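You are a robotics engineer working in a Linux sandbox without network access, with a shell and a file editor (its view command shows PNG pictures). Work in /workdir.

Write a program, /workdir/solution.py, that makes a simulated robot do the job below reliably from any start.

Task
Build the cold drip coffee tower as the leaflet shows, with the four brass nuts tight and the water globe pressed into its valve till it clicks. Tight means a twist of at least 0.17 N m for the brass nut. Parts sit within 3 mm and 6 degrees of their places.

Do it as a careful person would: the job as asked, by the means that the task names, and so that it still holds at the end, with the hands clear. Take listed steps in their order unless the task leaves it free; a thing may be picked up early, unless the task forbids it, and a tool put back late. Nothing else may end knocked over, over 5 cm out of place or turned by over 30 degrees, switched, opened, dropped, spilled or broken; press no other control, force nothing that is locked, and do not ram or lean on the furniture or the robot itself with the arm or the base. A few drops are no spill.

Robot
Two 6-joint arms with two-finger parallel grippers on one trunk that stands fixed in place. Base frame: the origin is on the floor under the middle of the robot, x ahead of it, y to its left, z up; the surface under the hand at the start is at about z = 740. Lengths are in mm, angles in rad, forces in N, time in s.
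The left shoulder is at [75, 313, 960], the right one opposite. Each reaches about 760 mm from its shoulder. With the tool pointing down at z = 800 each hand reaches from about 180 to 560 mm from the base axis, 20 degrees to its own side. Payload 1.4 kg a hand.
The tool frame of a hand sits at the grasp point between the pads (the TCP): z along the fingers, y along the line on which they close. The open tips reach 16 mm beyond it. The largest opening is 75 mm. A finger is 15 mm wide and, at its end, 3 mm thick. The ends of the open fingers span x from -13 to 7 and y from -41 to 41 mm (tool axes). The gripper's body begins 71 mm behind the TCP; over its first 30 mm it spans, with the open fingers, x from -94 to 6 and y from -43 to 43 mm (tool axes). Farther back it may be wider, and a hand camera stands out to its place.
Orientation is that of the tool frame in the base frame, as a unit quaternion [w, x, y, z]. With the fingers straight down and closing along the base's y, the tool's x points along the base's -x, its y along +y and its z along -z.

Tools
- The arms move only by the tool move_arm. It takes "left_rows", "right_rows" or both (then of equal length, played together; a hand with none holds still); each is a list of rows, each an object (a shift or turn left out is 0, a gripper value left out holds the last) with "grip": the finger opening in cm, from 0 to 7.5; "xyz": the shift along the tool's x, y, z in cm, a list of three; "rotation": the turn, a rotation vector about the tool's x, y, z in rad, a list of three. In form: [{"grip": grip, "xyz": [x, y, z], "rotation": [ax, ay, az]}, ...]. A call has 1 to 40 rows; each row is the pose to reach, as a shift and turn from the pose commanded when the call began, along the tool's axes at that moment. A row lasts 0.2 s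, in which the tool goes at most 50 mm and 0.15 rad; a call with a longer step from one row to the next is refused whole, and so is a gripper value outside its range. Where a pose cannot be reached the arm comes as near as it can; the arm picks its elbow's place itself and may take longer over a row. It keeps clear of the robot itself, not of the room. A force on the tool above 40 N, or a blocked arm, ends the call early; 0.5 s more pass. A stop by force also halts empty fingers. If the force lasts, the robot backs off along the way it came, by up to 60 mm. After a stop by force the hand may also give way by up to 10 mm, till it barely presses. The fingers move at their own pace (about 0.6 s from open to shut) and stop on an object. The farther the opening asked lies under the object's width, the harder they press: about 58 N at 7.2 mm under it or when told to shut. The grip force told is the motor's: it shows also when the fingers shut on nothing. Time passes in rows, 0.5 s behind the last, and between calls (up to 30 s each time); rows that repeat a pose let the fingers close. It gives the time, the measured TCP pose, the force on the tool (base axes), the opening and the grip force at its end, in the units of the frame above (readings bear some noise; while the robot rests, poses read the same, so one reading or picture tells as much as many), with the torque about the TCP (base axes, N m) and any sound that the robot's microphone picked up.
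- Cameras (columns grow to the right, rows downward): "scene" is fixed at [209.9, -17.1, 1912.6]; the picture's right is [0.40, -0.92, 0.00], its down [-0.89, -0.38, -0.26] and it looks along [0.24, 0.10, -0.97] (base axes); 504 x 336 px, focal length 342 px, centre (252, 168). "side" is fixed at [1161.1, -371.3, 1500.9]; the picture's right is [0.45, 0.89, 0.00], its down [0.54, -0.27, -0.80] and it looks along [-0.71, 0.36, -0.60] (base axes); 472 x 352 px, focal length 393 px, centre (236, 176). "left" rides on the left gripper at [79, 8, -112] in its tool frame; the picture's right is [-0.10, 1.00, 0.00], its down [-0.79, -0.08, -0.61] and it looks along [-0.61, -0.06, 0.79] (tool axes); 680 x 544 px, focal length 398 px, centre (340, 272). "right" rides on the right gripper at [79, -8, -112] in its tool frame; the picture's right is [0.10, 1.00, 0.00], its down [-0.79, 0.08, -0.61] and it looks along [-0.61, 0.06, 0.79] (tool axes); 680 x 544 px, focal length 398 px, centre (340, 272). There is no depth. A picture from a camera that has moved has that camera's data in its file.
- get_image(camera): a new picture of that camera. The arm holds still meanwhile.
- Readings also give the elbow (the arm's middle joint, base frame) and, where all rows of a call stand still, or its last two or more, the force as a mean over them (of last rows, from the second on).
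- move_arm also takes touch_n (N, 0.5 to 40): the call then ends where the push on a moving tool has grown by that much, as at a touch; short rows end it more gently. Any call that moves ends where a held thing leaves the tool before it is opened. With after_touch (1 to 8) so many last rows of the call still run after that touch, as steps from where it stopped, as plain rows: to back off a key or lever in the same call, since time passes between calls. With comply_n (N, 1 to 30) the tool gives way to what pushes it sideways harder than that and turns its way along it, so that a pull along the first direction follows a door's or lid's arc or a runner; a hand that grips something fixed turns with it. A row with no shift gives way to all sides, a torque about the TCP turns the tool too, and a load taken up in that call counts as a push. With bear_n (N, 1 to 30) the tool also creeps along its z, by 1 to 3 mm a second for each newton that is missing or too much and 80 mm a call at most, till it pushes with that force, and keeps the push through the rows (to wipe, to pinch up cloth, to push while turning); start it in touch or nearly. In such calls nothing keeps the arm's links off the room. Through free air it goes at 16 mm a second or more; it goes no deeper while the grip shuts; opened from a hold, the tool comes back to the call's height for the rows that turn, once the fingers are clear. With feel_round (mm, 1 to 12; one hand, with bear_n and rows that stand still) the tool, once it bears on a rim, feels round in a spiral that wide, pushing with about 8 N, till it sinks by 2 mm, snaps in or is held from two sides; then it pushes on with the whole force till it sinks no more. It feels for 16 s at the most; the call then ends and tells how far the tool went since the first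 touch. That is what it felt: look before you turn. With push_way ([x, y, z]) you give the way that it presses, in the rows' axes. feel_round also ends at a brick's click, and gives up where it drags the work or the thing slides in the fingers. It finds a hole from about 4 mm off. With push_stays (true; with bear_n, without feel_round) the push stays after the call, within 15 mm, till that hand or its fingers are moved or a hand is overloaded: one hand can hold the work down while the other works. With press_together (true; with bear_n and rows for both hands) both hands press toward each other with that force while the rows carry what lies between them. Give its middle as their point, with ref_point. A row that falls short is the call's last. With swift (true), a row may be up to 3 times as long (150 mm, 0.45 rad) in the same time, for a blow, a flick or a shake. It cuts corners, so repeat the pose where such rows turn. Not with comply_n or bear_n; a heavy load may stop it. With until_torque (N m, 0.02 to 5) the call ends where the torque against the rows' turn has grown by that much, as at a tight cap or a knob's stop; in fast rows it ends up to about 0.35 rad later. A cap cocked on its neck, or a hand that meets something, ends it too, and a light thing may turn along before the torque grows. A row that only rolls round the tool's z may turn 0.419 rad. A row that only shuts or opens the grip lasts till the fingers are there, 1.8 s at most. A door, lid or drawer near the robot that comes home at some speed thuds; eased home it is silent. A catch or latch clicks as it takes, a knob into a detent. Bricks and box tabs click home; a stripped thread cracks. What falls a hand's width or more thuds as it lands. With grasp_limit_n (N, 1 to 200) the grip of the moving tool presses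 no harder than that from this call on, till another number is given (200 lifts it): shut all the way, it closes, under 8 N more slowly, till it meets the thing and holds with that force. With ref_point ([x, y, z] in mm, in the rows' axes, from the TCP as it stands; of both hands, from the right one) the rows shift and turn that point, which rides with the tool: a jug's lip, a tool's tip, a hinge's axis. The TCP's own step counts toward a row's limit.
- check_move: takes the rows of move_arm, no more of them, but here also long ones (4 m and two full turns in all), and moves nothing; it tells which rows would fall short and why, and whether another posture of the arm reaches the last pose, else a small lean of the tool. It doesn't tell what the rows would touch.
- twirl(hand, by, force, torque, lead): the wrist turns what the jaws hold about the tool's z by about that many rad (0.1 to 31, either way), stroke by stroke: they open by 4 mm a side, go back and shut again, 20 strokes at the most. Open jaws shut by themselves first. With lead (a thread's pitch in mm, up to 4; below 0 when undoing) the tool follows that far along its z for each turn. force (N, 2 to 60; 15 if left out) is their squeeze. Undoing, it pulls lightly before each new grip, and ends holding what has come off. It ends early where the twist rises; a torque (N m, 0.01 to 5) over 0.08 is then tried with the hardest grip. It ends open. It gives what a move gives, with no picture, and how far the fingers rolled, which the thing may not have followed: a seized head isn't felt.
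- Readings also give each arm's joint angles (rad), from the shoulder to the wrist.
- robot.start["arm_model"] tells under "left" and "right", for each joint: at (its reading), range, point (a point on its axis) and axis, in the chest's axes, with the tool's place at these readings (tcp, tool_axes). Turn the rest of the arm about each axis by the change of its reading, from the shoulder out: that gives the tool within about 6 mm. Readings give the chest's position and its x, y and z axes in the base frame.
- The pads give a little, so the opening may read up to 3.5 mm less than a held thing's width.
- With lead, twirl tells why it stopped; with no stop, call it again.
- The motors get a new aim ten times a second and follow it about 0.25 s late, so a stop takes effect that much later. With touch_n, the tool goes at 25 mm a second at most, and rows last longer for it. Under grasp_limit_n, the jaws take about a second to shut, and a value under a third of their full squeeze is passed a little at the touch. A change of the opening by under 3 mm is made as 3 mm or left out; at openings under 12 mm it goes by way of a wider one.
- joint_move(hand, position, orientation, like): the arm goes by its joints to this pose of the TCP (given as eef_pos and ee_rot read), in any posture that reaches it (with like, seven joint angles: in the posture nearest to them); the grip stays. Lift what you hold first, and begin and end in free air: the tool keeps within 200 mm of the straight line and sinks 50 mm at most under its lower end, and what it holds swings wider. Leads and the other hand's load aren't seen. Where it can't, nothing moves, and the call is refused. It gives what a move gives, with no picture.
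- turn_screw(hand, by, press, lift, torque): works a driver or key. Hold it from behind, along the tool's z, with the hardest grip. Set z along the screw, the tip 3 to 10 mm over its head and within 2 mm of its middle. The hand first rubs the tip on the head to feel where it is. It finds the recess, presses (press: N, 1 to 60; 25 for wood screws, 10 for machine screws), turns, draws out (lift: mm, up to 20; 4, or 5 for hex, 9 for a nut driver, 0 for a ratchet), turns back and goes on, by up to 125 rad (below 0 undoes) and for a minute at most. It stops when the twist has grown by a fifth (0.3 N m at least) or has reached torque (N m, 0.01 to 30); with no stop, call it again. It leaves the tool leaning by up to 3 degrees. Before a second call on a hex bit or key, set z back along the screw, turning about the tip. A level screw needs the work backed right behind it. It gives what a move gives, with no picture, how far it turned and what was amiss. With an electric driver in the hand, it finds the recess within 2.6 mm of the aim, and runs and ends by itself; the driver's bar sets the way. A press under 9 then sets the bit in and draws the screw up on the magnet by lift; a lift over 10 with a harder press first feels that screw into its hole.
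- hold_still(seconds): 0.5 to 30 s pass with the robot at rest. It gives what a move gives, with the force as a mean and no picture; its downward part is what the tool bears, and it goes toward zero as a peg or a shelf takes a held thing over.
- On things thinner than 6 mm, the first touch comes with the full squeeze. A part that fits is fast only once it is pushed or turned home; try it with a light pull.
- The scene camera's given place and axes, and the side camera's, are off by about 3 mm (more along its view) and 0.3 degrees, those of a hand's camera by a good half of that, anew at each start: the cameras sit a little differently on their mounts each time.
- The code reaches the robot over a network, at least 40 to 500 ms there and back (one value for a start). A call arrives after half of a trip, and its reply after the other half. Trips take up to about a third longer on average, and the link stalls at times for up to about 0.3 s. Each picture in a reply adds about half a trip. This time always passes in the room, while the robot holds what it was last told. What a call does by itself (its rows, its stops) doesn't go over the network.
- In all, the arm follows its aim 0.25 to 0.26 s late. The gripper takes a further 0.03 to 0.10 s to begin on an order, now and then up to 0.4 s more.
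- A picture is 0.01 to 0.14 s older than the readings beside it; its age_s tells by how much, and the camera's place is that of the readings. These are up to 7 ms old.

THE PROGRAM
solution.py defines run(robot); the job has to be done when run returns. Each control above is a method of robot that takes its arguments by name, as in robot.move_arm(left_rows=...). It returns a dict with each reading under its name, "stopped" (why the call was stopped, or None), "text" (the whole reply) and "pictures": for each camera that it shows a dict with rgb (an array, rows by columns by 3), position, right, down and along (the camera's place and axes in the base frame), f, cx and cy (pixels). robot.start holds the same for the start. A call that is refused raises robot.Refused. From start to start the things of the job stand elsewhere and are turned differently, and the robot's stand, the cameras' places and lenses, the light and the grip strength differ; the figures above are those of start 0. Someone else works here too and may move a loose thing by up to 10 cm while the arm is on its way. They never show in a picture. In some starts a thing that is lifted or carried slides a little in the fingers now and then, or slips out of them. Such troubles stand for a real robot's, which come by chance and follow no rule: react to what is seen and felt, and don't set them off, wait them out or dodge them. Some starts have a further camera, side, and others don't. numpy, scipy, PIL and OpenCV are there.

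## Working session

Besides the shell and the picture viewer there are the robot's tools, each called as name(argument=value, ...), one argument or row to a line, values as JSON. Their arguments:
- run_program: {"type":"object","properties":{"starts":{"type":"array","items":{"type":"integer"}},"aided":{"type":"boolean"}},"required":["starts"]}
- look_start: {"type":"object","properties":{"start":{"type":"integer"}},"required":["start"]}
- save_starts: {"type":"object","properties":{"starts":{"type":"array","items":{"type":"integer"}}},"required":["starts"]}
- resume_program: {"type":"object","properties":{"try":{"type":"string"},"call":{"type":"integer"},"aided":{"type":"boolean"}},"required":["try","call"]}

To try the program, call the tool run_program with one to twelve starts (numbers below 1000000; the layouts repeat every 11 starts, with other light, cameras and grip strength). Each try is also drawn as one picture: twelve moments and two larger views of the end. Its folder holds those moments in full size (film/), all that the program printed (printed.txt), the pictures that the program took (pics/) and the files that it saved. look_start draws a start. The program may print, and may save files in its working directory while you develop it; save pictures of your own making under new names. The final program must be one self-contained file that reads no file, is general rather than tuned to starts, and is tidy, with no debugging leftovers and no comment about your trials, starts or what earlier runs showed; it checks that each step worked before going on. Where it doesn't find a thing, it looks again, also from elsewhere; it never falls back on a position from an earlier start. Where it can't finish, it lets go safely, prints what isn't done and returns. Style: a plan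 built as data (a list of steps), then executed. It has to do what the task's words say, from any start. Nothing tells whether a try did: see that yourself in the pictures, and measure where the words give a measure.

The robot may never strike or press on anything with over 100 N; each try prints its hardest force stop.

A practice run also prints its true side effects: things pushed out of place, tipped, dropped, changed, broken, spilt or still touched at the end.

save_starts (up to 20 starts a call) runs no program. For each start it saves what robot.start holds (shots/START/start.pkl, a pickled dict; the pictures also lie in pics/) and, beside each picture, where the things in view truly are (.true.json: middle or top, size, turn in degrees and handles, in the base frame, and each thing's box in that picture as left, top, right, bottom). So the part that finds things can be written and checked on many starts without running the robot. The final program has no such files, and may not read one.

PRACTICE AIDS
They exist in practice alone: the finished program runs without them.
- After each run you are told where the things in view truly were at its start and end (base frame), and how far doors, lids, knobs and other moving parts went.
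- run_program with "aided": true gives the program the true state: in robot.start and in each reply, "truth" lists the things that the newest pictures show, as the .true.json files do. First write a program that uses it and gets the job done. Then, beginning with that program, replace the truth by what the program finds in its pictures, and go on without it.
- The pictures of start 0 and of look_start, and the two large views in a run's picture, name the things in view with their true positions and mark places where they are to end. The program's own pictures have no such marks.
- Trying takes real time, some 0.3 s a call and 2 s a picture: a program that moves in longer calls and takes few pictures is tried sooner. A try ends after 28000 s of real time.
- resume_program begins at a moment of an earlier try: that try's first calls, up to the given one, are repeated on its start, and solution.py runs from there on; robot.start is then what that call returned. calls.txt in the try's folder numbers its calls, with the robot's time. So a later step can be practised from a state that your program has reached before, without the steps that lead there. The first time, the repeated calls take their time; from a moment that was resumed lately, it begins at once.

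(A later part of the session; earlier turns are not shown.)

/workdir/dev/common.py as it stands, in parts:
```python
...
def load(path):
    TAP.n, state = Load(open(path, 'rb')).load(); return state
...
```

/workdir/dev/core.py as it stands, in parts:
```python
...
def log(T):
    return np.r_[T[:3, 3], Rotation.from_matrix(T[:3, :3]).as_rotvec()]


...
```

```bash
cd /workdir; cat src/k_nuts.py src/z_plan.py; cat dev/common.py dev/x9.py dev/build.py
```

```text
# ---------------------------------------------------------------------------------- the nuts

PITCH, THREAD = 1.0, 6.4
CLEAR, LIGHT = 38.0, 20.5       # openings
TIGHT, AIMED = 0.35, 0.45       # N m as read, which includes about 0.1 of the joints' friction


class Swing:
    """A hand that turns a nut. It can't point straight down on top of the tower, so it leans and swings about the nut."""

    def __init__(self, world, nut):
        """Chooses the arm and tilt that give the widest stroke."""
        self.nut, self.middle, choices = nut, 0.0, []
        obstacles, turns = world.obstacles(but=[nut]), np.arange(-1.5, 1.51, 0.05)
        for self.arm, self.tilt in itertools.product(world.arms.values(), np.radians((30, 37, 44, 51, 58))):
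            for free, run in itertools.groupby(turns, lambda turn: self.free(turn, obstacles)):
                run = list(run)
                half = min((run[-1] - run[0]) / 2 - 0.03, 1.15)
                if free and half > 0.25:
                    choices.append((half - 0.6 * self.tilt, self.arm.side, self.tilt, np.mean(run), half))
        if not choices:
            raise Trouble("no hand can turn the nut")
        _, side, self.tilt, self.middle, self.half = max(choices)
        self.arm = world.arms[side]
        note("swing", side, np.degrees(self.tilt), self.middle, self.half)

    def pose(self, turn, lift=0.0):
        point = apply(self.nut.pose(), (0, 0, 8.3 + lift))
        radial = np.arctan2(*(point - shoulder(self.arm.side))[1::-1])
        return hand_pose(point, radial + self.middle + turn, self.tilt) @ at(*-TIPS)

    def free(self, turn, obstacles):
        q, room = self.arm.model.solve(self.pose(turn, 3))
        return room > 0.07 and self.arm.clearance([q], obstacles, which=np.s_[1:4])[0] > 14

    def joints(self, turns):
        return [self.arm.reach(self.pose(turn)) for turn in turns]

    def go(self, turn):
        now = yaw_of(self.arm.pose() @ inv(self.pose(0)))
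        self.arm.follow(self.joints(np.linspace(now, turn, int(abs(turn - now) / 0.12) + 4)[1:]))

    def run_down(self, count, lowest):
        """Makes so many strokes with a light grip, which slips, or walks off the nut, once that is home."""
        arm, nut = self.arm, self.nut
        self.go(self.half)
        commands, grips = [arm.command], [CLEAR]
        for _ in range(count):
            nut.T[2, 3] = max(nut.T[2, 3] - PITCH * self.half / np.pi, lowest)
            for way, rows, push, grip in ((1, 13, -UP, LIGHT), (-1, 10, 0 * UP, CLEAR)):
                qs = self.joints(way * self.half * np.cos(np.linspace(0, np.pi, rows)))
                commands += commands[-1:] + arm.leading(qs[0], qs[1:], push)[:-1]
                grips += [grip] * rows
        stopped = arm.send(commands[1:] + commands[-1:], grip=grips[1:] + [CLEAR], swift=True)["stopped"]
        if stopped and "left the tool" not in stopped:
            raise Trouble("the hand was stopped at a nut")
        if stopped:
            arm.grip(CLEAR)
            self.go(self.half)

    def wrench(self):
        """Turns the nut with the full grip, a little at a time, if and as far as it resists. Returns the most that it took."""
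        arm, twists = self.arm, [0.0]
        turns = np.arange(min(self.half, 0.6), -self.half, -0.05)
        self.go(turns[0])
        arm.shake(self.pose(turns[0]))
        arm.grip(0)
        for turn in turns[1:]:
            stopped = arm.send(arm.leading(arm.q, self.joints([turn]), twist=-1000 * max(twists[-1] - 0.1, 0)))["stopped"]
            twists.append((arm.torque - np.cross(arm.pose()[:3, :3] @ TIPS, arm.force) / 1000)[2])
            if stopped or twists[-1] > AIMED or len(twists) > 9 and max(twists[-4:]) < 0.19:
                break
        note("twists", np.array(twists), arm.force, arm.opening)
        if max(twists) > 0.25:
            # The pillar has turned along in its holes; going back a little centres it again.
            arm.follow(self.joints(turn + np.array([0.05, 0.1, 0.15])))
        arm.grip(CLEAR)
        return max(twists)


def screw(world, name, pillar, seat):
    """Sets a nut on a pillar's stud and turns it till it is tight."""
    nut = fit(world, name, pillar, shifted(seat, THREAD * UP))
    swing, down, twist, tight = Swing(world, nut), seat[2, 3], 0.0, 0
    arm = swing.arm

    def thread_left():
        nut.put(pillar, at(0, 0, nut.T[2, 3]), [0.25, 0.25, 1.2, 0.004, 0.004, 0.01])
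        if nut not in world.look(arm.side, nut):
            raise nut.missed()
        note("thread", nut.T[:3, 3])
        return nut.T[2, 3] - down

    arm.travel(swing.pose(0, 25), grip=CLEAR)
    left = thread_left()
    arm.line(swing.pose(0), step=5)
    for _ in range(16):
        if twist < 0.28:
            swing.run_down(int(np.clip((left - 0.6) / PITCH * np.pi / swing.half, 3, 7)), down)
            left = thread_left()
        twist = swing.wrench() if left < 2 else 0.0
        tight += twist > TIGHT
        if twist > AIMED or tight > 1:
            swing.go(0)
            arm.line(swing.pose(0, 28), step=8)
            return nut
    raise Trouble("a nut does not get tight")


# ---------------------------------------------------------------------------------- the plan
# A step is a label and a skill; for a part, also its kind, the label of what it sits on, and its seat there.

PLAN = [
    ("survey", survey),
    ("calibration", calibrate),
    ("base", bring_base),
    ("carafe", fit, "carafe", "base", at(0, 0, 24)),
    *[(f"dark pillar {k + 1}", fit, "dark pillar", "base", at(*CORNERS[k] + 24 * UP)) for k in (0, 2, 1, 3)],
    ("lower shelf", fit, "shelf", "base", at(0, 0, 144)),
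    ("cup", fit, "cup", "lower shelf", at(0, 0, 12)),
    ("filter", fit, "filter", "cup", at(0, 0, 4)),
    *[(f"pale pillar {k}", fit, "pale pillar", f"dark pillar {k}", at(0, 0, 132)) for k in (1, 3, 2, 4)],
    ("upper shelf", fit, "shelf", "base", at(0, 0, 266)),
    *[(f"nut {k}", screw, "nut", f"pale pillar {k}", at(0, 0, 122)) for k in (1, 2, 3, 4)],
    ("valve", fit, "valve", "upper shelf", at(0, 0, 12)),
    ("globe", fit, "globe", "valve", at(0, 0, 26.5)),
    ("lid", fit, "lid", "globe", at(0, 0, 76.5)),
    ("hands clear", World.park),
]
ATTEMPTS = 8


def carry_out(world, done, label, skill, name=None, support=None, seat=None):
    """Does a step; after a mishap it takes stock and tries again. Returns whether the step is done."""
    for attempt in range(ATTEMPTS):
        try:
            if attempt and "survey" in done:
                take_stock(world)
            done[label] = skill(world, name, done[support], seat) if name else skill(world)
            keep(label, world, done)
            return True
        except (Trouble, world.robot.Refused, ValueError) as trouble:
            print(f"{label}: {trouble}")
            world.mishaps += 1
            mishap(world)
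    return False


def let_go(world):
    """Puts down what is held and takes the hands away."""
    for arm in world.arms.values():
        with contextlib.suppress(Trouble, world.robot.Refused):
            if arm.held:
                put_down(world, arm, *arm.held.home)
        with contextlib.suppress(Trouble, world.robot.Refused):
            arm.park()


def run(robot):
    world, done = World(robot), {}
    if all(carry_out(world, done, *step) for step in PLAN):
        print("The tower is built.")
    else:
        let_go(world)
        print("Not done:", ", ".join(label for label, *_ in PLAN if label not in done))
import sys, pickle, time, traceback
np.set_printoptions(precision=2, suppress=True, linewidth=200)
class Tap:
    "counts and logs the robot's calls"
    def __init__(s, robot):
        s.r, s.start, s.Refused, s.log, s.n, s.clock = robot, robot.start, robot.Refused, [], 0, 0
    def __getattr__(s, name):
        def f(**k):
            s.n += 1
            r = getattr(s.r, name)(**k)
            s.clock = r.get('clock', s.clock)
            s.log.append((s.n, name, k, {a: b for a, b in r.items() if a != 'pictures'}))
            return r
        return f
    def save(s):
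        pickle.dump(s.log, open('log.pkl', 'wb'))
def true_things(robot):
    tr = {}
    for t in robot.start['truth']:
        if all(np.linalg.norm(np.subtract(t['centre'], u['centre'])) > 5 for u in tr.get(t['name'], [])):
            tr.setdefault(t['name'], []).append(t)
    return tr
def aim(side, target, dist, heading, tilt, uv=(340, 130)):
    T = hand_pose((0, 0, 0), heading, tilt); C = T @ mount(side)
    d = unit(C[:3, :3] @ [(uv[0] - 340) / 398.5, (uv[1] - 272) / 398.5, 1])
    return shifted(T, np.array(target) - d * dist - C[:3, 3])
SHOTS, CORN = [], {}
def note(*a): print(f'[{TAP.n} t{TAP.clock:.0f}]', *[round(float(x), 2) if isinstance(x, (float, np.floating)) else x for x in a])
def report(view, camera, body, fit, screens):
    ok = fit is not None and fit.score >= body.kind.least and fit.surprise <= 40
    exp0 = inv(camera.pose()) @ body.pose()
    d = camera.pose()[:3, :3] @ (fit.X[:3, 3] - exp0[:3, 3]) if fit else None
    print(f'      {camera.name} {body.name}', 'ok' if ok else 'NO', f'{fit.score:.2f} s{fit.surprise:.0f} n{len(fit.points)} d{d.round(1)}' if fit else '')
    X = fit.X if fit else exp0; e = view.visible(body.shape, X, screens)
    SHOTS.append(dict(n=TAP.n, cam=camera.name, name=body.name, ok=ok, X=X, exp=exp0, C=camera.pose(), score=fit.score if fit else 0, px=view.trace(e, X)[0].astype(np.float32), screens=[(CORN.setdefault(id(s), s.hull.points[s.hull.vertices].astype(np.float32)), T) for s, T in screens], cast=view.cast))
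def guarded(f):
    def run(robot):
        global TAP
        out = sys.stdout; sys.stdout = open('out.txt', 'w', buffering=1); TAP = tap = Tap(robot); t = time.time()
        try: f(tap)
        except Exception as e: traceback.print_exc(file=sys.stdout); print(repr(e), file=out)
        tap.save(); pickle.dump(SHOTS, open('shots.pkl', 'wb')); print('calls', tap.n, 'clock', tap.clock, 'real', round(time.time() - t), file=out); sys.stdout = out
    return run
class Keep(pickle.Pickler):
    def persistent_id(s, o):
        if isinstance(o, type) and globals().get(o.__name__) is o and o.__module__ == Tap.__module__: return ('cls', o.__name__)
        if isinstance(o, Tap): return ('robot',)
        if isinstance(o, View): return ('view', cv2.imencode('.png', o.rgb if o.rgb.shape[1] < 600 else o.rgb * 0)[1].tobytes(), o.f, *map(float, o.centre + .5), o.place.tolist(), float(o.cast))
        for n, k in KINDS.items():
            if o is k: return ('kind', n)
            if o is k.shape: return ('shape', n)
class Load(pickle.Unpickler):
    def persistent_load(s, p):
        if p[0] == 'view': return View(dict(zip(('right', 'down', 'along', 'position'), np.array(p[5])[:3].T), rgb=cv2.imdecode(np.frombuffer(p[1], np.uint8), 1), f=p[2], cx=p[3], cy=p[4]), type('E', (), dict(cast=p[6])))
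        return {'cls': lambda: globals()[p[1]], 'robot': lambda: TAP, 'kind': lambda: KINDS[p[1]], 'shape': lambda: KINDS[p[1]].shape}[p[0]]()
def keep(label, *state):
    Keep(open(f'state_{TAP.n}_{label.replace(" ", "_")}.pkl', 'wb')).dump((TAP.n, state))
def load(path):
    TAP.n, state = Load(open(path, 'rb')).load(); return state
def mishap(world):
    traceback.print_exc(limit=-4, file=sys.stdout); keep('mishap', world, {})
    for c in world.cameras:
        r = TAP.get_image(camera=c)
    note('MISHAP')
_run = run
@guarded
def run(robot): _run(robot)
#!/usr/bin/env python3
"build.py [tail.py]: src/*.py -> dev/core.py ; solution.py = core + dev tail, or the final file"
import glob,sys
src=''.join(open(f).read() for f in sorted(glob.glob('/workdir/src/*.py')))
open('/workdir/dev/core.py','w').write(src)
if len(sys.argv)>1:
    tail='' if sys.argv[1]=='final' else '\n\n'+''.join(open(f).read() for f in sys.argv[1:])
    open('/workdir/solution.py','w').write(src.rstrip()+'\n'+tail)
```

```bash
cd /workdir; cat dev/g.sh; for s in 12 13 15 16 18 19 20 21 22 23; do echo "== $s"; grep -E "twists|swing" runs/025_start$s/out.txt | sed -E 's/\[[^]]*\] [0-9.]+$//' | cut -c1-200; done | head -170
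```

```text
#!/bin/bash
# g.sh run first last [all]: notes between two call numbers
awk -v a=$2 -v b=$3 -v all=$4 '/^\[[0-9]+ t/{split(substr($1,2),x," ");n=x[1]+0} n>=a&&n<=b&&(all||!/^      /)&&!/^  File|^    [^ ]|^Traceback|^(solution\.)?Trouble|^ *[~^]+$/' /workdir/runs/$1/out.txt | sed 's/  */ /g;s/\[ /[/g;s/ \]/]/g' | uniq | cut -c1-170
== 12
[576 t1301] swing right 44.0 0.0 0.87
[612 t1451] twists [0.   0.09 0.11 0.16 0.16 0.12 0.13 0.07 0.07 0.11] 
[623 t1482] twists [0.   0.27 0.42 0.5 ] 
[651 t1537] swing right 37.0 0.0 1.07
[680 t1646] twists [0.   0.12 0.06 0.2  0.13 0.08 0.07 0.11 0.11 0.12] 
[697 t1684] twists [0.   0.11 0.1  0.08 0.09 0.11 0.07 0.13 0.1  0.09] 
[710 t1717] twists [0.   0.31 0.26 0.36 0.44 0.58] 
[742 t1780] swing left 37.0 0.0 1.07
[771 t1912] twists [0.   0.25 0.37 0.39 0.49] 
[806 t1994] swing left 37.0 0.03 1.15
[835 t2104] twists [0.   0.12 0.16 0.09 0.13 0.09 0.13 0.14 0.15 0.1 ] 
[846 t2136] twists [0.   0.31 0.45 0.46] 
== 13
[600 t1347] swing right 51.0 0.03 0.85
[630 t1460] twists [0.   0.12 0.16 0.15 0.14 0.13 0.13 0.18 0.13 0.14] 
[647 t1496] twists [0.   0.13 0.2  0.1  0.15 0.13 0.13 0.12 0.07 0.11] 
[664 t1533] twists [0.   0.17 0.1  0.12 0.07 0.15 0.1  0.11 0.1  0.09] 
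[681 t1570] twists [0.   0.27 0.3  0.44 0.35 0.4  0.3  0.32 0.41 0.45] 
[712 t1634] swing right 44.0 -0.02 1.1
[765 t1750] swing right 44.0 -0.02 1.1
[794 t1855] twists [0.   0.13 0.15 0.14 0.15 0.16 0.14 0.1  0.12 0.15] 
[808 t1889] twists [0.   0.29 0.34 0.39 0.45 0.42 0.56] 
[841 t1968] swing left 37.0 0.0 1.12
[870 t2075] twists [0.   0.2  0.09 0.11 0.09 0.11 0.09 0.09 0.11 0.15] 
[887 t2113] twists [0.   0.11 0.11 0.1  0.12 0.12 0.12 0.12 0.1  0.12] 
[899 t2145] twists [0.   0.3  0.37 0.42 0.46] 
[929 t2210] swing left 30.0 -0.02 1.1
[959 t2327] twists [0.   0.12 0.06 0.09 0.11 0.12 0.08 0.08 0.11 0.13] 
[976 t2364] twists [0.   0.08 0.11 0.08 0.08 0.1  0.08 0.1  0.11 0.13] 
[988 t2396] twists [0.   0.23 0.27 0.38 0.47] 
== 15
[513 t1150] swing right 44.0 0.0 0.72
[552 t1327] twists [0.   0.21 0.28 0.27 0.33 0.37 0.49] 
[584 t1400] swing right 44.0 0.0 1.12
[613 t1506] twists [0.   0.1  0.13 0.1  0.1  0.11 0.16 0.1  0.12 0.1 ] 
[628 t1542] twists [0.   0.24 0.37 0.3  0.4  0.44 0.45 0.6 ] 
[657 t1600] swing left 44.0 0.03 1.15
[686 t1706] twists [0.   0.13 0.1  0.12 0.11 0.16 0.16 0.13 0.1  0.14] 
[701 t1742] twists [0.   0.31 0.39 0.39 0.28 0.32 0.39 0.5 ] 
[734 t1813] swing left 30.0 0.03 1.05
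[765 t1955] twists [0.   0.24 0.33 0.38 0.42 0.46] 
== 16
[552 t1188] swing right 51.0 0.03 0.9
[594 t1357] swing right 51.0 0.03 0.9
[606 t1391] twists [0.   0.24 0.54] 
[642 t1472] swing right 44.0 -0.02 1.1
[672 t1586] twists [0.   0.09 0.11 0.1  0.15 0.09 0.08 0.09 0.14 0.07] 
[689 t1623] twists [0.   0.07 0.13 0.15 0.14 0.1  0.04 0.12 0.14 0.13] 
[700 t1654] twists [0.   0.3  0.41 0.56] 
[730 t1715] swing left 37.0 0.03 1.1
[759 t1819] twists [0.   0.11 0.1  0.12 0.14 0.13 0.06 0.09 0.09 0.08] 
[778 t1858] twists [0.   0.05 0.09 0.12 0.11 0.2  0.11 0.2  0.13 0.08 0.13 0.18] 
[790 t1890] twists [0.   0.23 0.31 0.44 0.6 ] 
[824 t1962] swing left 37.0 0.03 1.15
[854 t2077] twists [0.   0.08 0.11 0.1  0.1  0.13 0.11 0.13 0.14 0.06] 
[864 t2106] twists [0.   0.34 0.58] 
== 18
[563 t1183] swing right 51.0 0.05 0.97
[592 t1284] twists [0.   0.11 0.14 0.13 0.11 0.14 0.08 0.11 0.09 0.07] 
[609 t1319] twists [0.   0.12 0.13 0.08 0.1  0.11 0.14 0.06 0.1  0.08] 
[620 t1348] twists [0.   0.32 0.44 0.46] 
[648 t1398] swing right 37.0 0.03 1.1
[677 t1499] twists [0.   0.12 0.08 0.08 0.12 0.1  0.06 0.13 0.1  0.11] 
[694 t1535] twists [0.   0.08 0.12 0.15 0.08 0.08 0.09 0.1  0.12 0.06] 
[710 t1569] twists [0.   0.28 0.39 0.39 0.37 0.32 0.25 0.32 0.46] 
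[740 t1628] swing left 44.0 0.0 1.07
[769 t1729] twists [0.   0.13 0.16 0.17 0.1  0.13 0.12 0.11 0.13 0.17] 
[790 t1768] twists [0.   0.15 0.14 0.11 0.1  0.14 0.13 0.07 0.12 0.2  0.11 0.11 0.1  0.1 ] 
[801 t1798] twists [0.   0.39 0.45 0.51] 
[830 t1854] swing left 37.0 0.03 1.1
[859 t1955] twists [0.   0.09 0.07 0.12 0.08 0.13 0.06 0.11 0.11 0.12] 
[876 t1990] twists [0.   0.09 0.1  0.1  0.11 0.08 0.12 0.11 0.09 0.11] 
[887 t2020] twists [0.   0.34 0.4  0.52] 
== 19
[643 t1462] swing right 58.0 0.03 1.05
[671 t1518] twists [0.   0.13 0.1  0.13 0.11 0.11 0.16 0.1  0.14 0.12] 
[703 t1584] twists [0.   0.12 0.1  0.13 0.02 0.15 0.09 0.13 0.08 0.15] 
[726 t1627] twists [0.   0.15 0.2  0.14 0.13 0.11 0.1  0.12 0.03 0.13] 
[746 t1662] twists [0.   0.15 0.15 0.15 0.11 0.13 0.17 0.09 0.12 0.04] 
[763 t1688] twists [0.   0.05 0.16 0.12 0.13 0.14 0.13 0.07 0.09 0.11] 
[773 t1707] swing right 58.0 0.03 1.05
[800 t1807] twists [0.   0.12 0.14 0.13 0.11 0.23 0.12 0.12 0.16 0.07] 
[817 t1846] twists [0.   0.13 0.14 0.13 0.16 0.1  0.11 0.11 0.07 0.08] 
[830 t1879] twists [0.   0.28 0.27 0.26 0.34 0.48] 
[862 t1944] swing right 37.0 0.0 1.07
[891 t2053] twists [0.   0.1  0.12 0.1  0.11 0.11 0.12 0.12 0.12 0.08] 
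[908 t2092] twists [0.   0.12 0.15 0.07 0.09 0.08 0.16 0.17 0.05 0.11] 
[920 t2124] twists [0.   0.31 0.36 0.43 0.57] 
[953 t2195] swing left 51.0 -0.02 1.1
[982 t2304] twists [0.   0.16 0.18 0.08 0.11 0.09 0.11 0.1  0.13 0.16] 
[999 t2343] twists [0.   0.13 0.09 0.11 0.14 0.14 0.14 0.12 0.1  0.12] 
[1015 t2380] twists [0.   0.33 0.37 0.38 0.28 0.28 0.3  0.43 0.47] 
[1050 t2457] swing left 37.0 0.0 1.12
[1079 t2565] twists [0.   0.06 0.12 0.08 0.09 0.12 0.15 0.13 0.11 0.1 ] 
[1092 t2599] twists [0.   0.31 0.34 0.38 0.42 0.51] 
== 20
[619 t1325] swing right 51.0 0.03 0.9
[655 t1470] twists [0.   0.13 0.12 0.16 0.11 0.16 0.13 0.13 0.12 0.13] 
[666 t1500] twists [0.   0.33 0.37 0.49] 
[697 t1561] swing right 37.0 -0.02 1.05
[731 t1689] twists [0.   0.1  0.11 0.13 0.17 0.11 0.17 0.13 0.12 0.17] 
[742 t1719] twists [0.   0.22 0.39 0.48] 
[773 t1784] swing left 44.0 0.0 1.07
[802 t1888] twists [0.   0.13 0.11 0.13 0.13 0.11 0.1  0.12 0.11 0.13] 
[819 t1925] twists [0.   0.12 0.11 0.11 0.1  0.1  0.12 0.11 0.12 0.16] 
[834 t1960] twists [0.   0.38 0.39 0.4  0.34 0.25 0.25 0.46] 
[866 t2029] swing left 37.0 0.0 1.07
[896 t2143] twists [0.   0.05 0.12 0.1  0.11 0.1  0.1  0.04 0.07 0.13] 
[913 t2180] twists [0.   0.09 0.12 0.03 0.15 0.12 0.11 0.08 0.12 0.13] 
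[924 t2210] twists [0.   0.32 0.43 0.63] 
== 21
[535 t1304] swing right 44.0 0.03 0.7
[571 t1460] twists [0.   0.05 0.14 0.15 0.08 0.13 0.17 0.1  0.12 0.12] 
[589 t1506] twists [0.   0.14 0.14 0.11 0.13 0.14 0.1  0.12 0.08 0.12] 
[605 t1544] twists [0.   0.28 0.33 0.39 0.27 0.32 0.38 0.45 0.47] 
[636 t1608] swing right 44.0 0.03 1.1
[665 t1722] twists [0.   0.1  0.12 0.12 0.11 0.12 0.1  0.12 0.08 0.11] 
[682 t1764] twists [0.   0.15 0.14 0.13 0.11 0.17 0.12 0.08 0.14 0.14] 
[698 t1804] twists [0.   0.3  0.37 0.41 0.28 0.37 0.37 0.44 0.49] 
[730 t1870] swing left 37.0 0.03 1.1
[759 t1984] twists [0.   0.08 0.1  0.11 0.06 0.03 0.1  0.1  0.07 0.09] 
[776 t2025] twists [0.   0.09 0.09 0.09 0.1  0.06 0.07 0.1  0.1  0.1 ] 
[786 t2058] twists [0.   0.4  0.46] 
[818 t2139] swing left 37.0 0.0 1.12
[847 t2254] twists [0.   0.05 0.09 0.09 0.06 0.09 0.11 0.09 0.12 0.09] 
[860 t2291] twists [0.   0.26 0.33 0.31 0.38 0.48] 
== 22
[551 t1272] swing right 44.0 0.03 0.9
[580 t1381] twists [0.   0.08 0.1  0.11 0.13 0.12 0.13 0.1  0.11 0.11] 
[597 t1420] twists [0.   0.1  0.11 0.11 0.12 0.13 0.07 0.11 0.17 0.13] 
[614 t1460] twists [0.   0.15 0.13 0.13 0.11 0.13 0.13 0.12 0.14 0.15] 
[627 t1493] twists [0.   0.26 0.25 0.35 0.39 0.45] 
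[655 t1558] swing right 37.0 0.03 1.1
[684 t1669] twists [0.   0.14 0.1  0.12 0.14 0.12 0.17 0.13 0.09 0.08] 
[701 t1709] twists [0.   0.12 0.1  0.14 0.14 0.17 0.15 0.17 0.11 0.14] 
[714 t1744] twists [0.   0.15 0.27 0.36 0.45 0.55] 
[745 t1812] swing left 37.0 0.0 1.07
[775 t1930] twists [0.   0.13 0.16 0.1  0.11 0.1  0.13 0.08 0.11 0.07] 
[792 t1970] twists [0.   0.1  0.1  0.1  0.09 0.11 0.1  0.1  0.07 0.1 ] 
[805 t2005] twists [0.   0.19 0.28 0.37 0.42 0.51] 
[832 t2062] swing left 37.0 0.0 1.12
[861 t2175] twists [0.   0.12 0.07 0.08 0.1  0.1  0.09 0.09 0.11 0.09] 
[871 t2207] twists [0.   0.32 0.46] 
== 23
[526 t1150] swing right 44.0 0.0 0.87
[562 t1294] twists [0.   0.1  0.15 0.11 0.15 0.09 0.09 0.15 0.12 0.12] 
[572 t1322] twists [0.   0.32 0.55] 
[603 t1385] swing right 37.0 0.0 1.07
[633 t1509] twists [0.   0.24 0.39 0.37 0.45 0.5 ] 
[664 t1568] swing left 44.0 0.03 1.15
[693 t1672] twists [0.   0.15 0.11 0.14 0.13 0.16 0.16 0.13 0.12 0.14] 
[704 t1703] twists [0.   0.33 0.38 0.47] 
[732 t1763] swing left 37.0 0.05 1.12
[761 t1868] twists [0.   0.07 0.16 0.17 0.1  0.11 0.11 0.1  0.11 0.13] 
[777 t1904] twists [0.   0.24 0.22 0.27 0.28 0.32 0.34 0.43 0.48] 
```

```bash
cd /workdir; dev/g.sh 025_start13 712 745 | head -40; echo; dev/g.sh 025_start19 643 775 | head -50; cat dev/calls.py
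```

```text
[712 t1634] placed nut [0.24 -2.15 1.58] [0.22 0.03 0.01]
[712 t1634] swing right 44.0 -0.02 1.1
[714 t1638] thread [-0.07 -0.03 128.77]
[717 t1647] STOP right None 23.0 [-4. -5.2 0.3] None
[718 t1647] thread [0.02 -0. 127.7]
[720 t1654] STOP right None 23.0 [0. -2.4 1.4] None
[721 t1654] thread [-0.1 0.08 127.61]
[723 t1662] STOP right None 22.8 [-1. -3.6 1.5] None
[724 t1662] thread [-0.14 0.09 127.65]
[726 t1669] STOP right None 22.8 [-3.3 -4.9 2.3] None
[727 t1669] thread [-0.14 0.11 127.7]
[729 t1676] STOP right None 22.8 [-4.1 -4.8 3.8] None
[730 t1676] thread [-0.16 0.12 127.55]
[732 t1684] STOP right None 22.8 [-3.3 -4.4 4.8] None
[733 t1684] thread [-0.12 0.09 127.5]
[735 t1692] STOP right None 22.8 [-3.4 -6.4 5.8] None
[736 t1692] thread [-0.16 0.12 127.34]
[738 t1699] STOP right None 22.8 [-2.2 -6.2 4.8] None
[739 t1699] thread [-0.1 0.07 127.23]
[741 t1707] STOP right None 22.8 [-1.7 -5.8 4.9] None
nut 2: the nut is not where it should be
<run_path>.Trouble: the nut is not where it should be

[643 t1462] placed nut [0.45 0.11 -0.14] [-0.12 -0.13 -0.04]
[643 t1462] swing right 58.0 0.03 1.05
[645 t1466] thread [0.11 0.06 127.86]
[648 t1476] STOP right None 22.8 [-2.7 -4.7 0.7] None
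[649 t1476] thread [-0.01 -0. 126.16]
[651 t1484] STOP right None 22.7 [-2.3 -4.2 -0.3] None
[652 t1484] thread [-0.08 0.02 124.87]
[654 t1491] STOP right None 22.6 [-2.5 -4.5 0.5] None
[655 t1491] thread [-0.06 0.01 124.3]
[657 t1499] STOP right None 22.6 [-0.5 -1.6 5.5] None
[658 t1499] thread [-0.09 0.01 123.87]
[671 t1518] twists [0. 0.13 0.1 0.13 0.11 0.11 0.16 0.1 0.14 0.12] [5.2 0.6 1.8] 22.2
[674 t1526] STOP right None 22.9 [-3.7 -4.7 -0.4] None
[675 t1526] thread [0.02 -0. 124.74]
[677 t1534] STOP right None 22.9 [-5. -6.7 0.7] None
[678 t1534] thread [-0.04 -0.01 124.5]
[680 t1542] STOP right None 22.9 [-6. -6.8 0.3] None
[681 t1542] thread [-0.01 -0.01 124.46]
[683 t1550] STOP right None 22.9 [-1.8 -1.5 2.5] None
[684 t1550] thread [-0.04 -0.01 124.24]
[686 t1558] STOP right None 22.8 [-1.9 -3.5 4.6] None
[687 t1558] thread [-0. -0.01 124.29]
[689 t1566] STOP right None 22.7 [-3.3 -5.5 2.6] None
[690 t1566] thread [-0.03 -0.01 123.68]
[703 t1584] twists [0. 0.12 0.1 0.13 0.02 0.15 0.09 0.13 0.08 0.15] [9.5 2.3 1.7] 22.3
[706 t1592] STOP right None 23.0 [-4.4 -6.3 -0.2] None
[707 t1592] thread [-0. 0. 124.22]
[709 t1600] STOP right None 22.9 [-3.5 -5.1 -0.4] None
[710 t1600] thread [-0.04 0.01 124.09]
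[712 t1608] STOP right None 22.9 [-4.2 -5.1 0.3] None
[713 t1608] thread [-0.05 0. 124.]
[726 t1627] twists [0. 0.15 0.2 0.14 0.13 0.11 0.1 0.12 0.03 0.13] [5.8 1.9 1.6] 22.7
[729 t1635] STOP right None 22.8 [-2.9 -4. 0.2] None
[730 t1635] thread [0. -0.01 124.46]
[732 t1642] STOP right None 22.8 [-3.6 -4.6 1.5] None
[733 t1642] thread [-0.06 0.02 123.64]
[746 t1662] twists [0. 0.15 0.15 0.15 0.11 0.13 0.17 0.09 0.12 0.04] [0.1 0.2 -0.3] 22.5
[749 t1669] STOP right None 22.6 [-3.1 -4.9 0.] None
[750 t1669] thread [-0.03 0.01 123.92]
[763 t1688] twists [0. 0.05 0.16 0.12 0.13 0.14 0.13 0.07 0.09 0.11] [0.9 -0.8 -0.2] 22.3
nut 1: a nut does not get tight
<run_path>.Trouble: a nut does not get tight
[768 t1690] MISHAP
[773 t1707] swing right 58.0 0.03 1.05
[775 t1714] thread [0.11 0.09 126.82]
import sys
from an import *
np.set_printoptions(precision=1,suppress=True)
L=pickle.load(open(f'/workdir/runs/{sys.argv[1]}/log.pkl','rb'))
for n,name,k,r in L[int(sys.argv[2])-1:int(sys.argv[3])]:
    if name=='get_image': print(n,'pic',k['camera'],r.get('clock'));continue
    s=k.get('hand') or ('left' if 'left_rows' in k else 'right');R=Rotation.from_quat(np.roll(r[s+'_ee_rot'],-1)).as_matrix()
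    print(n,name[:5],s[0],len(k.get(s+'_rows',[])),r['clock'],np.array(r[s+'_eef_pos']),'tilt',round(np.degrees(np.arccos(-R[2,2]))),'w',r[s+'_gripper_width'],'gf',r[s+'_grip_force'],np.array(r[s+'_ft_force']),(r['stopped'] or '')[:60],r.get('heard',''))
```

```bash
cd /workdir/dev; export OMP_NUM_THREADS=1 OPENBLAS_NUM_THREADS=1; python3 - <<'E'
import pickle, numpy as np
from an import *
np.set_printoptions(precision=2,suppress=True,linewidth=200)
for run,ns in (('025_start13',(716,717,719,720)),('025_start19',(647,648,650,651))):
    L=pickle.load(open(f'/workdir/runs/{run}/log.pkl','rb'))
    for n in ns:
        n_,name,k,r=L[n-1]
        t=r['text']
        print(run,n,name,len(k.get('right_rows',[])),[l for l in t.split('\n') if 'reach' in l or 'short' in l or 'Row' in l or 'row' in l], np.array(r['right_joint angles']))
E
./g.sh 025_start13 738 770 all | head -60
```

```text
025_start13 716 move_arm 13 [] [ 0.41  0.48  0.    1.05  1.33  0.87 -1.14]
025_start13 717 move_arm 40 ['right hand out of reach, approached as far as the arm can: row 10 (row 10: the arm would meet the other arm; short by 2.0 mm and 0.192 rad)'] [0.74 0.22 0.   1.45 0.84 2.08 0.61]
025_start13 719 move_arm 17 [] [ 0.41  0.49  0.    1.04  1.33  0.86 -1.13]
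025_start13 720 move_arm 40 ['right hand out of reach, approached as far as the arm can: row 10 (row 10: the arm would meet the other arm; short by 2.0 mm and 0.209 rad)'] [0.74 0.22 0.   1.45 0.84 2.06 0.59]
025_start19 647 move_arm 12 [] [ 0.27  0.71  0.    0.8   1.24  0.59 -1.12]
025_start19 648 move_arm 40 ['right hand out of reach, approached as far as the arm can: row 11 (row 11: the arm would meet the other arm; short by 2.0 mm and 0.157 rad)'] [0.71 0.39 0.   1.37 0.62 2.29 0.6 ]
025_start19 650 move_arm 18 [] [ 0.28  0.69  0.    0.84  1.2   0.59 -1.11]
025_start19 651 move_arm 40 ['right hand out of reach, approached as far as the arm can: row 11 (row 11: the arm would meet the other arm; short by 2.0 mm and 0.209 rad)'] [0.71 0.38 0.   1.4  0.58 2.27 0.55]
[738 t1699] STOP right None 22.8 [-2.2 -6.2 4.8] None
 right shelf ok 0.53 s9 n194 d[-1.5 1.7 -1.6]
 right glass rack ok 0.44 s1 n85 d[-0.1 -0.3 0.3]
 right pale pillar NO 0.41 s1 n65 d[0.1 -0.5 0.1]
 right pale pillar ok 0.80 s1 n58 d[-0.3 -0. 0.1]
 right nut ok 0.47 s4 n70 d[-0. 0.2 2.4]
[739 t1699] thread [-0.1 0.07 127.23]
[741 t1707] STOP right None 22.8 [-1.7 -5.8 4.9] None
 right shelf ok 0.57 s5 n191 d[-1.4 0.7 -1.7]
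 right glass rack ok 0.54 s2 n91 d[-0.1 -0.7 0.6]
 right pale pillar NO 0.43 s1 n64 d[-0. -0.5 0.]
 right pale pillar ok 0.84 s1 n59 d[-0.2 0.1 0.1]
 right nut NO 0.44 s5 n69 d[-0.1 0.1 2.6]
nut 2: the nut is not where it should be
<run_path>.Trouble: the nut is not where it should be
[746 t1707] MISHAP
[748 t1711] STOP left None 49.9 [-1.7 1.3 -2.8] None
[751 t1714] STOP right None 34.8 [-1.6 -2.9 1.2] None
 left pillar rack ok 0.90 s8 n79 d[-0.9 -2.1 0.2]
 left base ok 0.57 s7 n358 d[0.5 1.7 -0.9]
 left base ok 0.54 s9 n355 d[0.3 2.3 -1.1]
 left base ok 0.51 s2 n366 d[0.9 -1.6 -10.4]
 left glass rack ok 0.74 s2 n114 d[1.8 1.4 -0.8]
 left base ok 0.62 s0 n331 d[-0.6 -1.1 -0.2]
 left base ok 0.62 s1 n328 d[-0.5 -1.5 -0.3]
 left base ok 0.63 s0 n328 d[-0.7 2. 1.7]
[761 t1740] confirm base [411.81 36.16 751.37] 0.02 [1.17, 1.11, 0.87]
 left base ok 0.63 s0 n329 d[-0. -0.1 -0.2]
 right shelf ok 0.67 s1 n289 d[-0. -0. 0.1]
 right pale pillar ok 0.45 s3 n77 d[0.1 -0.9 0.3]
 right nut ok 0.68 s0 n76 d[-0.6 -0.5 3.2]
 right shelf ok 0.68 s3 n328 d[1.3 -1.2 0.9]
 right pillar rack ok 0.77 s3 n107 d[-0.9 1.2 0.7]
 right pale pillar ok 0.61 s2 n89 d[-0.4 -0. 0.2]
 right pale pillar ok 0.65 s2 n71 d[0.2 -0.4 -0.2]
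 right nut ok 0.73 s0 n74 d[-0.2 -0.1 0.4]
[765 t1750] confirm nut [416.46 -47.66 1032.48] 0.43 [1.41]
 right nut ok 0.73 s0 n74 d[-0.1 -0. 0.]
[765 t1750] swing right 44.0 -0.02 1.1
 right shelf ok 0.76 s5 n273 d[1.4 -1.3 -0.2]
 right pale pillar ok 0.53 s1 n70 d[-0.3 -0.3 -0.]
 right nut ok 0.62 s1 n72 d[-0.1 -0.1 -0.9]
[767 t1753] thread [0.02 -0.02 127.57]
 right shelf ok 0.66 s2 n326 d[0.3 0.4 0.6]
 right pale pillar ok 0.74 s4 n115 d[-0.7 -0.7 0.2]
 right shelf ok 0.62 s3 n118 d[0.1 -0.5 -0.3]
 right pale pillar ok 0.69 s9 n95 d[0.8 -1.5 0.5]
 right pale pillar ok 0.51 s0 n66 d[-0. 0.1 -0.]
 right nut ok 0.64 s1 n69 d[-0.2 -0.2 0.3]
```

```bash
cd /workdir/dev; ./g.sh 025_start16 552 596 all | grep -vE "rack|shelf|pillar" | head -50; echo ======; grep -n "made out" -B14 ../runs/025_start13/out.txt | cut -c1-170 | head -60
```

```text
[552 t1188] placed nut [-0.04 -0.22 0.1] [-0.12 -0.17 0.02]
[552 t1188] swing right 51.0 0.03 0.9
 right nut ok 0.55 s0 n70 d[-0. -0.2 -0.]
[554 t1191] thread [0.04 -0.01 128.44]
 right nut ok 0.47 s1 n69 d[0.3 -0.1 0.2]
[562 t1235] thread [0.07 0.1 126.64]
 right nut ok 0.51 s0 n69 d[0.2 0. 0.]
[569 t1276] thread [0.05 0.09 124.68]
 right nut NO 0.43 s0 n69 d[0.1 0. -0.]
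nut 1: the nut is not where it should be
<run_path>.Trouble: the nut is not where it should be
[580 t1317] MISHAP
 right base ok 0.66 s2 n405 d[0.2 -0.3 -0.4]
 right base ok 0.65 s3 n406 d[-0. -0.5 -0.5]
 right base ok 0.66 s2 n417 d[0.5 0. -9.]
 right base ok 0.63 s1 n360 d[0.8 1.1 -0.4]
 right base ok 0.62 s1 n359 d[0.9 1.1 -0.6]
 right base ok 0.60 s0 n360 d[1.1 1.2 1.5]
[590 t1347] confirm base [416.18 -0.21 751.53] 0.02 [1.27, 1.25, 1.01]
 right base ok 0.62 s1 n357 d[0. -0.3 -0.3]
 right nut ok 0.64 s0 n73 d[-0.4 -0.3 0.5]
 right nut ok 0.70 s0 n75 d[-0.1 0. 0.2]
[594 t1357] confirm nut [489.01 -39.24 1027.76] 0.7 [1.34]
 right nut ok 0.70 s0 n75 d[-0.1 -0. 0.1]
[594 t1357] swing right 51.0 0.03 0.9
 right nut ok 0.51 s4 n70 d[0.7 -2.1 -0.5]
[596 t1361] thread [0.1 -0.01 123.25]
 right nut ok 0.53 s0 n69 d[0.3 -0.1 0.1]
======
1291-      left shelf NO 0.15 s3 n228 d[ 0.6  0.4 -1.6]
1292-      left shelf NO 0.37 s22 n244 d[ 1.6 -0.4  1.1]
1293-      right pale pillar ok 0.57 s0 n132 d[ 0.1 -0.   0. ]
1294-      right pale pillar ok 0.63 s1 n137 d[0.2 0.1 0.1]
1295-      right pale pillar ok 0.54 s0 n110 d[-0.   0.1 -0. ]
1296-      right pale pillar ok 0.67 s0 n181 d[ 0.   0.1 -0. ]
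1297-      right cup ok 0.81 s1 n166 d[0.  0.2 0.1]
1298-      right filter ok 0.60 s0 n48 d[ 0.  -0.  -0.1]
1299-      right shelf ok 0.46 s14 n399 d[ 3.1 -0.4 -0.8]
1300-      right shelf ok 0.47 s20 n400 d[ 3.2 -0.3  2.2]
1301-      right shelf NO 0.24 s0 n403 d[-0.1  0.1 -0.1]
1302-      right shelf NO 0.24 s8 n404 d[0.5 0.  2.9]
1303-      right shelf NO 0.17 s3 n406 d[-1.2  0.6  0.9]
1304-      right shelf NO 0.45 s15 n400 d[ 2.4 -1.1 -0.7]
1305:upper shelf: the shelf can't be made out in the hand
1306-Traceback (most recent call last):
1307-  File "solution.py", line 1994, in carry_out
1308-    done[label] = skill(world, name, done[support], seat) if name else skill(world)
1309-                  ~~~~~^^^^^^^^^^^^^^^^^^^^^^^^^^^^^^^^^^
1310-  File "solution.py", line 1719, in fit
1311-    place(world, arm, support, seat)
1312-    ~~~~~^^^^^^^^^^^^^^^^^^^^^^^^^^^
1313-  File "solution.py", line 1633, in place
1314-    way.align()
1315-    ~~~~~~~~~^^
1316-  File "solution.py", line 1571, in align
1317:    raise Trouble(f"the {part.name} can't be made out in the hand")
1318:<run_path>.Trouble: the shelf can't be made out in the hand
```

```bash
cd /workdir/dev; ./g.sh 025_start21 0 110 all | grep -iE "carafe|mishap|confirm|:" | head -60; for s in 12 13 14 15 16 17 18 19 20 21 22 23; do echo "== $s: $(grep -E '^[a-z].*: ' ../runs/025_start$s/out.txt | sort | uniq -c | tr '\n' ';' | sed 's/  */ /g')"; done
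```

```text
 scene carafe ok 0.43 s7 n141 d[-22.1 -13.2 1.8]
 left carafe ok 0.48 s0 n43 d[-2.1 -1.2 0.]
 right carafe NO 0.17 s1 n78 d[1. -1.6 0.]
 right carafe NO 0.16 s2 n80 d[1.7 -2.2 -0.]
 right carafe NO 0.12 s0 n113 d[-1.5 2.6 -0.2]
 right carafe NO 0.26 s12 n100 d[-22.3 -23.4 -0.2]
[24 t70] confirm carafe [685. -320. 785.15] 0.0 [-0.0]
 right carafe NO 0.24 s0 n121 d[2.1 -3.1 0.2]
 right carafe NO 0.20 s11 n124 d[-26.6 11.9 -0.6]
[27 t76] confirm carafe [697.5 -357.5 785.15] 0.0 [-0.0]
 right carafe NO 0.25 s6 n110 d[-8. -21. -0.3]
 right carafe NO 0.13 s5 n103 d[-11.2 16.4 -1.3]
[30 t83] confirm carafe [682.5 -300. 785.15] 0.0 [-0.0]
 right carafe NO 0.19 s12 n106 d[7.8 -28.1 2.8]
 right carafe NO 0.18 s12 n106 d[7.7 -27.9 2.8]
 right carafe NO 0.24 s0 n99 d[0.2 0.6 0.]
 right carafe NO 0.24 s0 n99 d[0. 0.6 -0.]
[33 t88] confirm carafe [660.02 -336.91 785.14] 0.0 [0.0, -0.0]
 left carafe NO 0.35 s7 n89 d[17.7 17.7 -0.3]
 left carafe NO 0.32 s6 n96 d[20.2 10.3 -0.]
[38 t100] confirm carafe [342.5 210. 785.15] 0.0 [-0.0]
 right carafe NO 0.20 s6 n135 d[-15.7 15.1 0.1]
 right carafe NO 0.21 s20 n109 d[41.2 -0.4 0.1]
[45 t113] confirm carafe [547.5 -185. 785.15] 0.0 [-0.0]
 right carafe ok 0.60 s2 n160 d[0.3 12.4 0.1]
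 right carafe ok 0.57 s1 n165 d[-0.4 0.9 0.4]
[53 t131] confirm carafe [407.74 -147.39 785.19] 0.02 [1.17]
 right carafe ok 0.57 s1 n165 d[-0.3 -0. 0.4]
[74 t176] confirm nut [453.11 171.87 748.24] 0.0 [1.57, 1.03, 0.94, 0.91]
[97 t229] confirm nut [505.26 -158.67 748.24] 0.0 [1.51, 1.0, 0.91, 0.84]
== 12: 
== 13:  1 base: the base is not where it should be; 1 nut 2: the nut is not where it should be; 1 upper shelf: the shelf can't be made out in the hand;
== 14:  2 nut 1: the base is not where it should be; 6 nut 1: the nut does not go home;
== 15: 
== 16:  1 base: the base is not where it should be; 1 lid: the lid can't be made out in the hand; 1 nut 1: the nut is not where it should be;
== 17:  1 carafe: the carafe is not where it should be; 7 carafe: the carafe is nowhere to be seen;
== 18: 
== 19:  1 base: the base is not where it should be; 1 base: the nut is not where it should be; 1 nut 1: a nut does not get tight;
== 20:  1 carafe: the carafe is not where it should be; 1 nut 1: the nut is not where it should be; 1 nut 1: the nut slipped from the fingers;
== 21:  1 lid: the lid can't be made out in the hand;
== 22: 
== 23: 
```

```bash
cd /workdir/dev; sed -n 1225,1305p ../runs/025_start13/out.txt | grep -E "shelf|^\[" | cut -c1-150; echo; grep -n "SLID" ../runs/025_start*/out.txt | cut -c1-170
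```

```text
      left shelf ok 0.75 s2 n112 d[ 0.2 -0.3 -0.3]
      right shelf ok 0.52 s1 n155 d[ 0.   0.  -0.1]
[519 t1163] aligned [-0.32 -0.31  0.8 ]
[520 t1167] gap [ 0.33 -0.08  1.55] 8 [ 2.1 -0.4  0. ]
[521 t1168] gap [-0.27 -0.23 -0.48] 0 [ 1.3 -0.6  2.3]
[522 t1171] gap [ 0.27  0.99 -0.44] end [-1.2 -0.9  2.1]
      right shelf ok 0.60 s0 n148 d[ 0.1  0.1 -0. ]
[527 t1177] placed pale pillar [-0.11  0.25 -0.01] [-0.2  -0.42  0.05]
[527 t1177] fit shelf left 0.0 37.0 [-5.62 40.   17.79]
      left shelf ok 0.79 s2 n203 d[-0.3 -1.6 -0.1]
      left shelf ok 0.78 s1 n233 d[ 0.1 -0.   0.1]
[532 t1191] pick miss [ 0.09 -0.45 -1.42] [0.01 0.12 0.03]
[536 t1200] closed 41.5 [-4.02 -1.65  0.74] [ 0.21 -0.93  0.07]
[537 t1203] lifted 41.3 [-0.1  0.2 -4.5]
      left shelf NO 0.27 s5 n246 d[0.9 0.8 2. ]
      left shelf NO 0.32 s27 n242 d[1.5 1.  5.1]
      left shelf NO 0.10 s4 n245 d[-0.5  0.  -2.3]
      left shelf NO 0.15 s3 n249 d[-0.2 -0.4 -0.3]
      left shelf NO 0.14 s2 n247 d[-0.6 -0.9  0.9]
      left shelf NO 0.28 s10 n252 d[ 1.4 -0.6  1.5]
      right shelf ok 0.51 s2 n398 d[ 1.2 -0.4  1.2]
      left shelf NO 0.32 s14 n243 d[1.7 0.9 1.5]
      left shelf NO 0.33 s26 n242 d[1.6 0.6 4.4]
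      left shelf NO 0.15 s18 n246 d[-0.5 -1.1  5. ]
      left shelf NO 0.15 s4 n247 d[-0.5  0.  -1.2]
      left shelf NO 0.15 s3 n228 d[ 0.6  0.4 -1.6]
      left shelf NO 0.37 s22 n244 d[ 1.6 -0.4  1.1]
      right shelf ok 0.46 s14 n399 d[ 3.1 -0.4 -0.8]
      right shelf ok 0.47 s20 n400 d[ 3.2 -0.3  2.2]
      right shelf NO 0.24 s0 n403 d[-0.1  0.1 -0.1]
      right shelf NO 0.24 s8 n404 d[0.5 0.  2.9]
      right shelf NO 0.17 s3 n406 d[-1.2  0.6  0.9]
      right shelf NO 0.45 s15 n400 d[ 2.4 -1.1 -0.7]
upper shelf: the shelf can't be made out in the hand

../runs/025_start13/out.txt:1814:[1042 t2520] SLID right globe 0.39 [-0.94  0.03  0.55] [ 0.36 -0.82 -0.05] 50.9
../runs/025_start14/out.txt:1281:[498 t1042] SLID right shelf 0.67 [-0.68 -0.15 -6.21] [-5.14 -0.16  0.18] 40.5
../runs/025_start14/out.txt:1309:[501 t1047] SLID right shelf 0.66 [-0.42  0.31 -4.95] [-5.25 -0.2   0.17] 40.5
../runs/025_start14/out.txt:1337:[506 t1057] SLID right shelf 0.64 [-0.97  0.12 -7.02] [-6.32 -0.16 -0.09] 40.5
../runs/025_start18/out.txt:1285:[552 t1167] SLID right nut 0.45 [-0.21 -0.13 -0.34] [-0.34  0.36  0.  ] 22.4
../runs/025_start21/out.txt:1408:[720 t1854] SLID left nut 0.54 [ 0.11 -0.15  0.42] [-0.04  0.79  0.  ] 22.8
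../runs/025_start21/out.txt:1578:[906 t2404] SLID right globe 0.42 [-0.    0.63  1.8 ] [-1.91 -1.26  0.02] 50.9
../runs/025_start22/out.txt:842:[361 t822] SLID right filter 0.74 [-0.42 -0.21 -4.78] [ 0.35  0.16 -0.  ] 12.2
```

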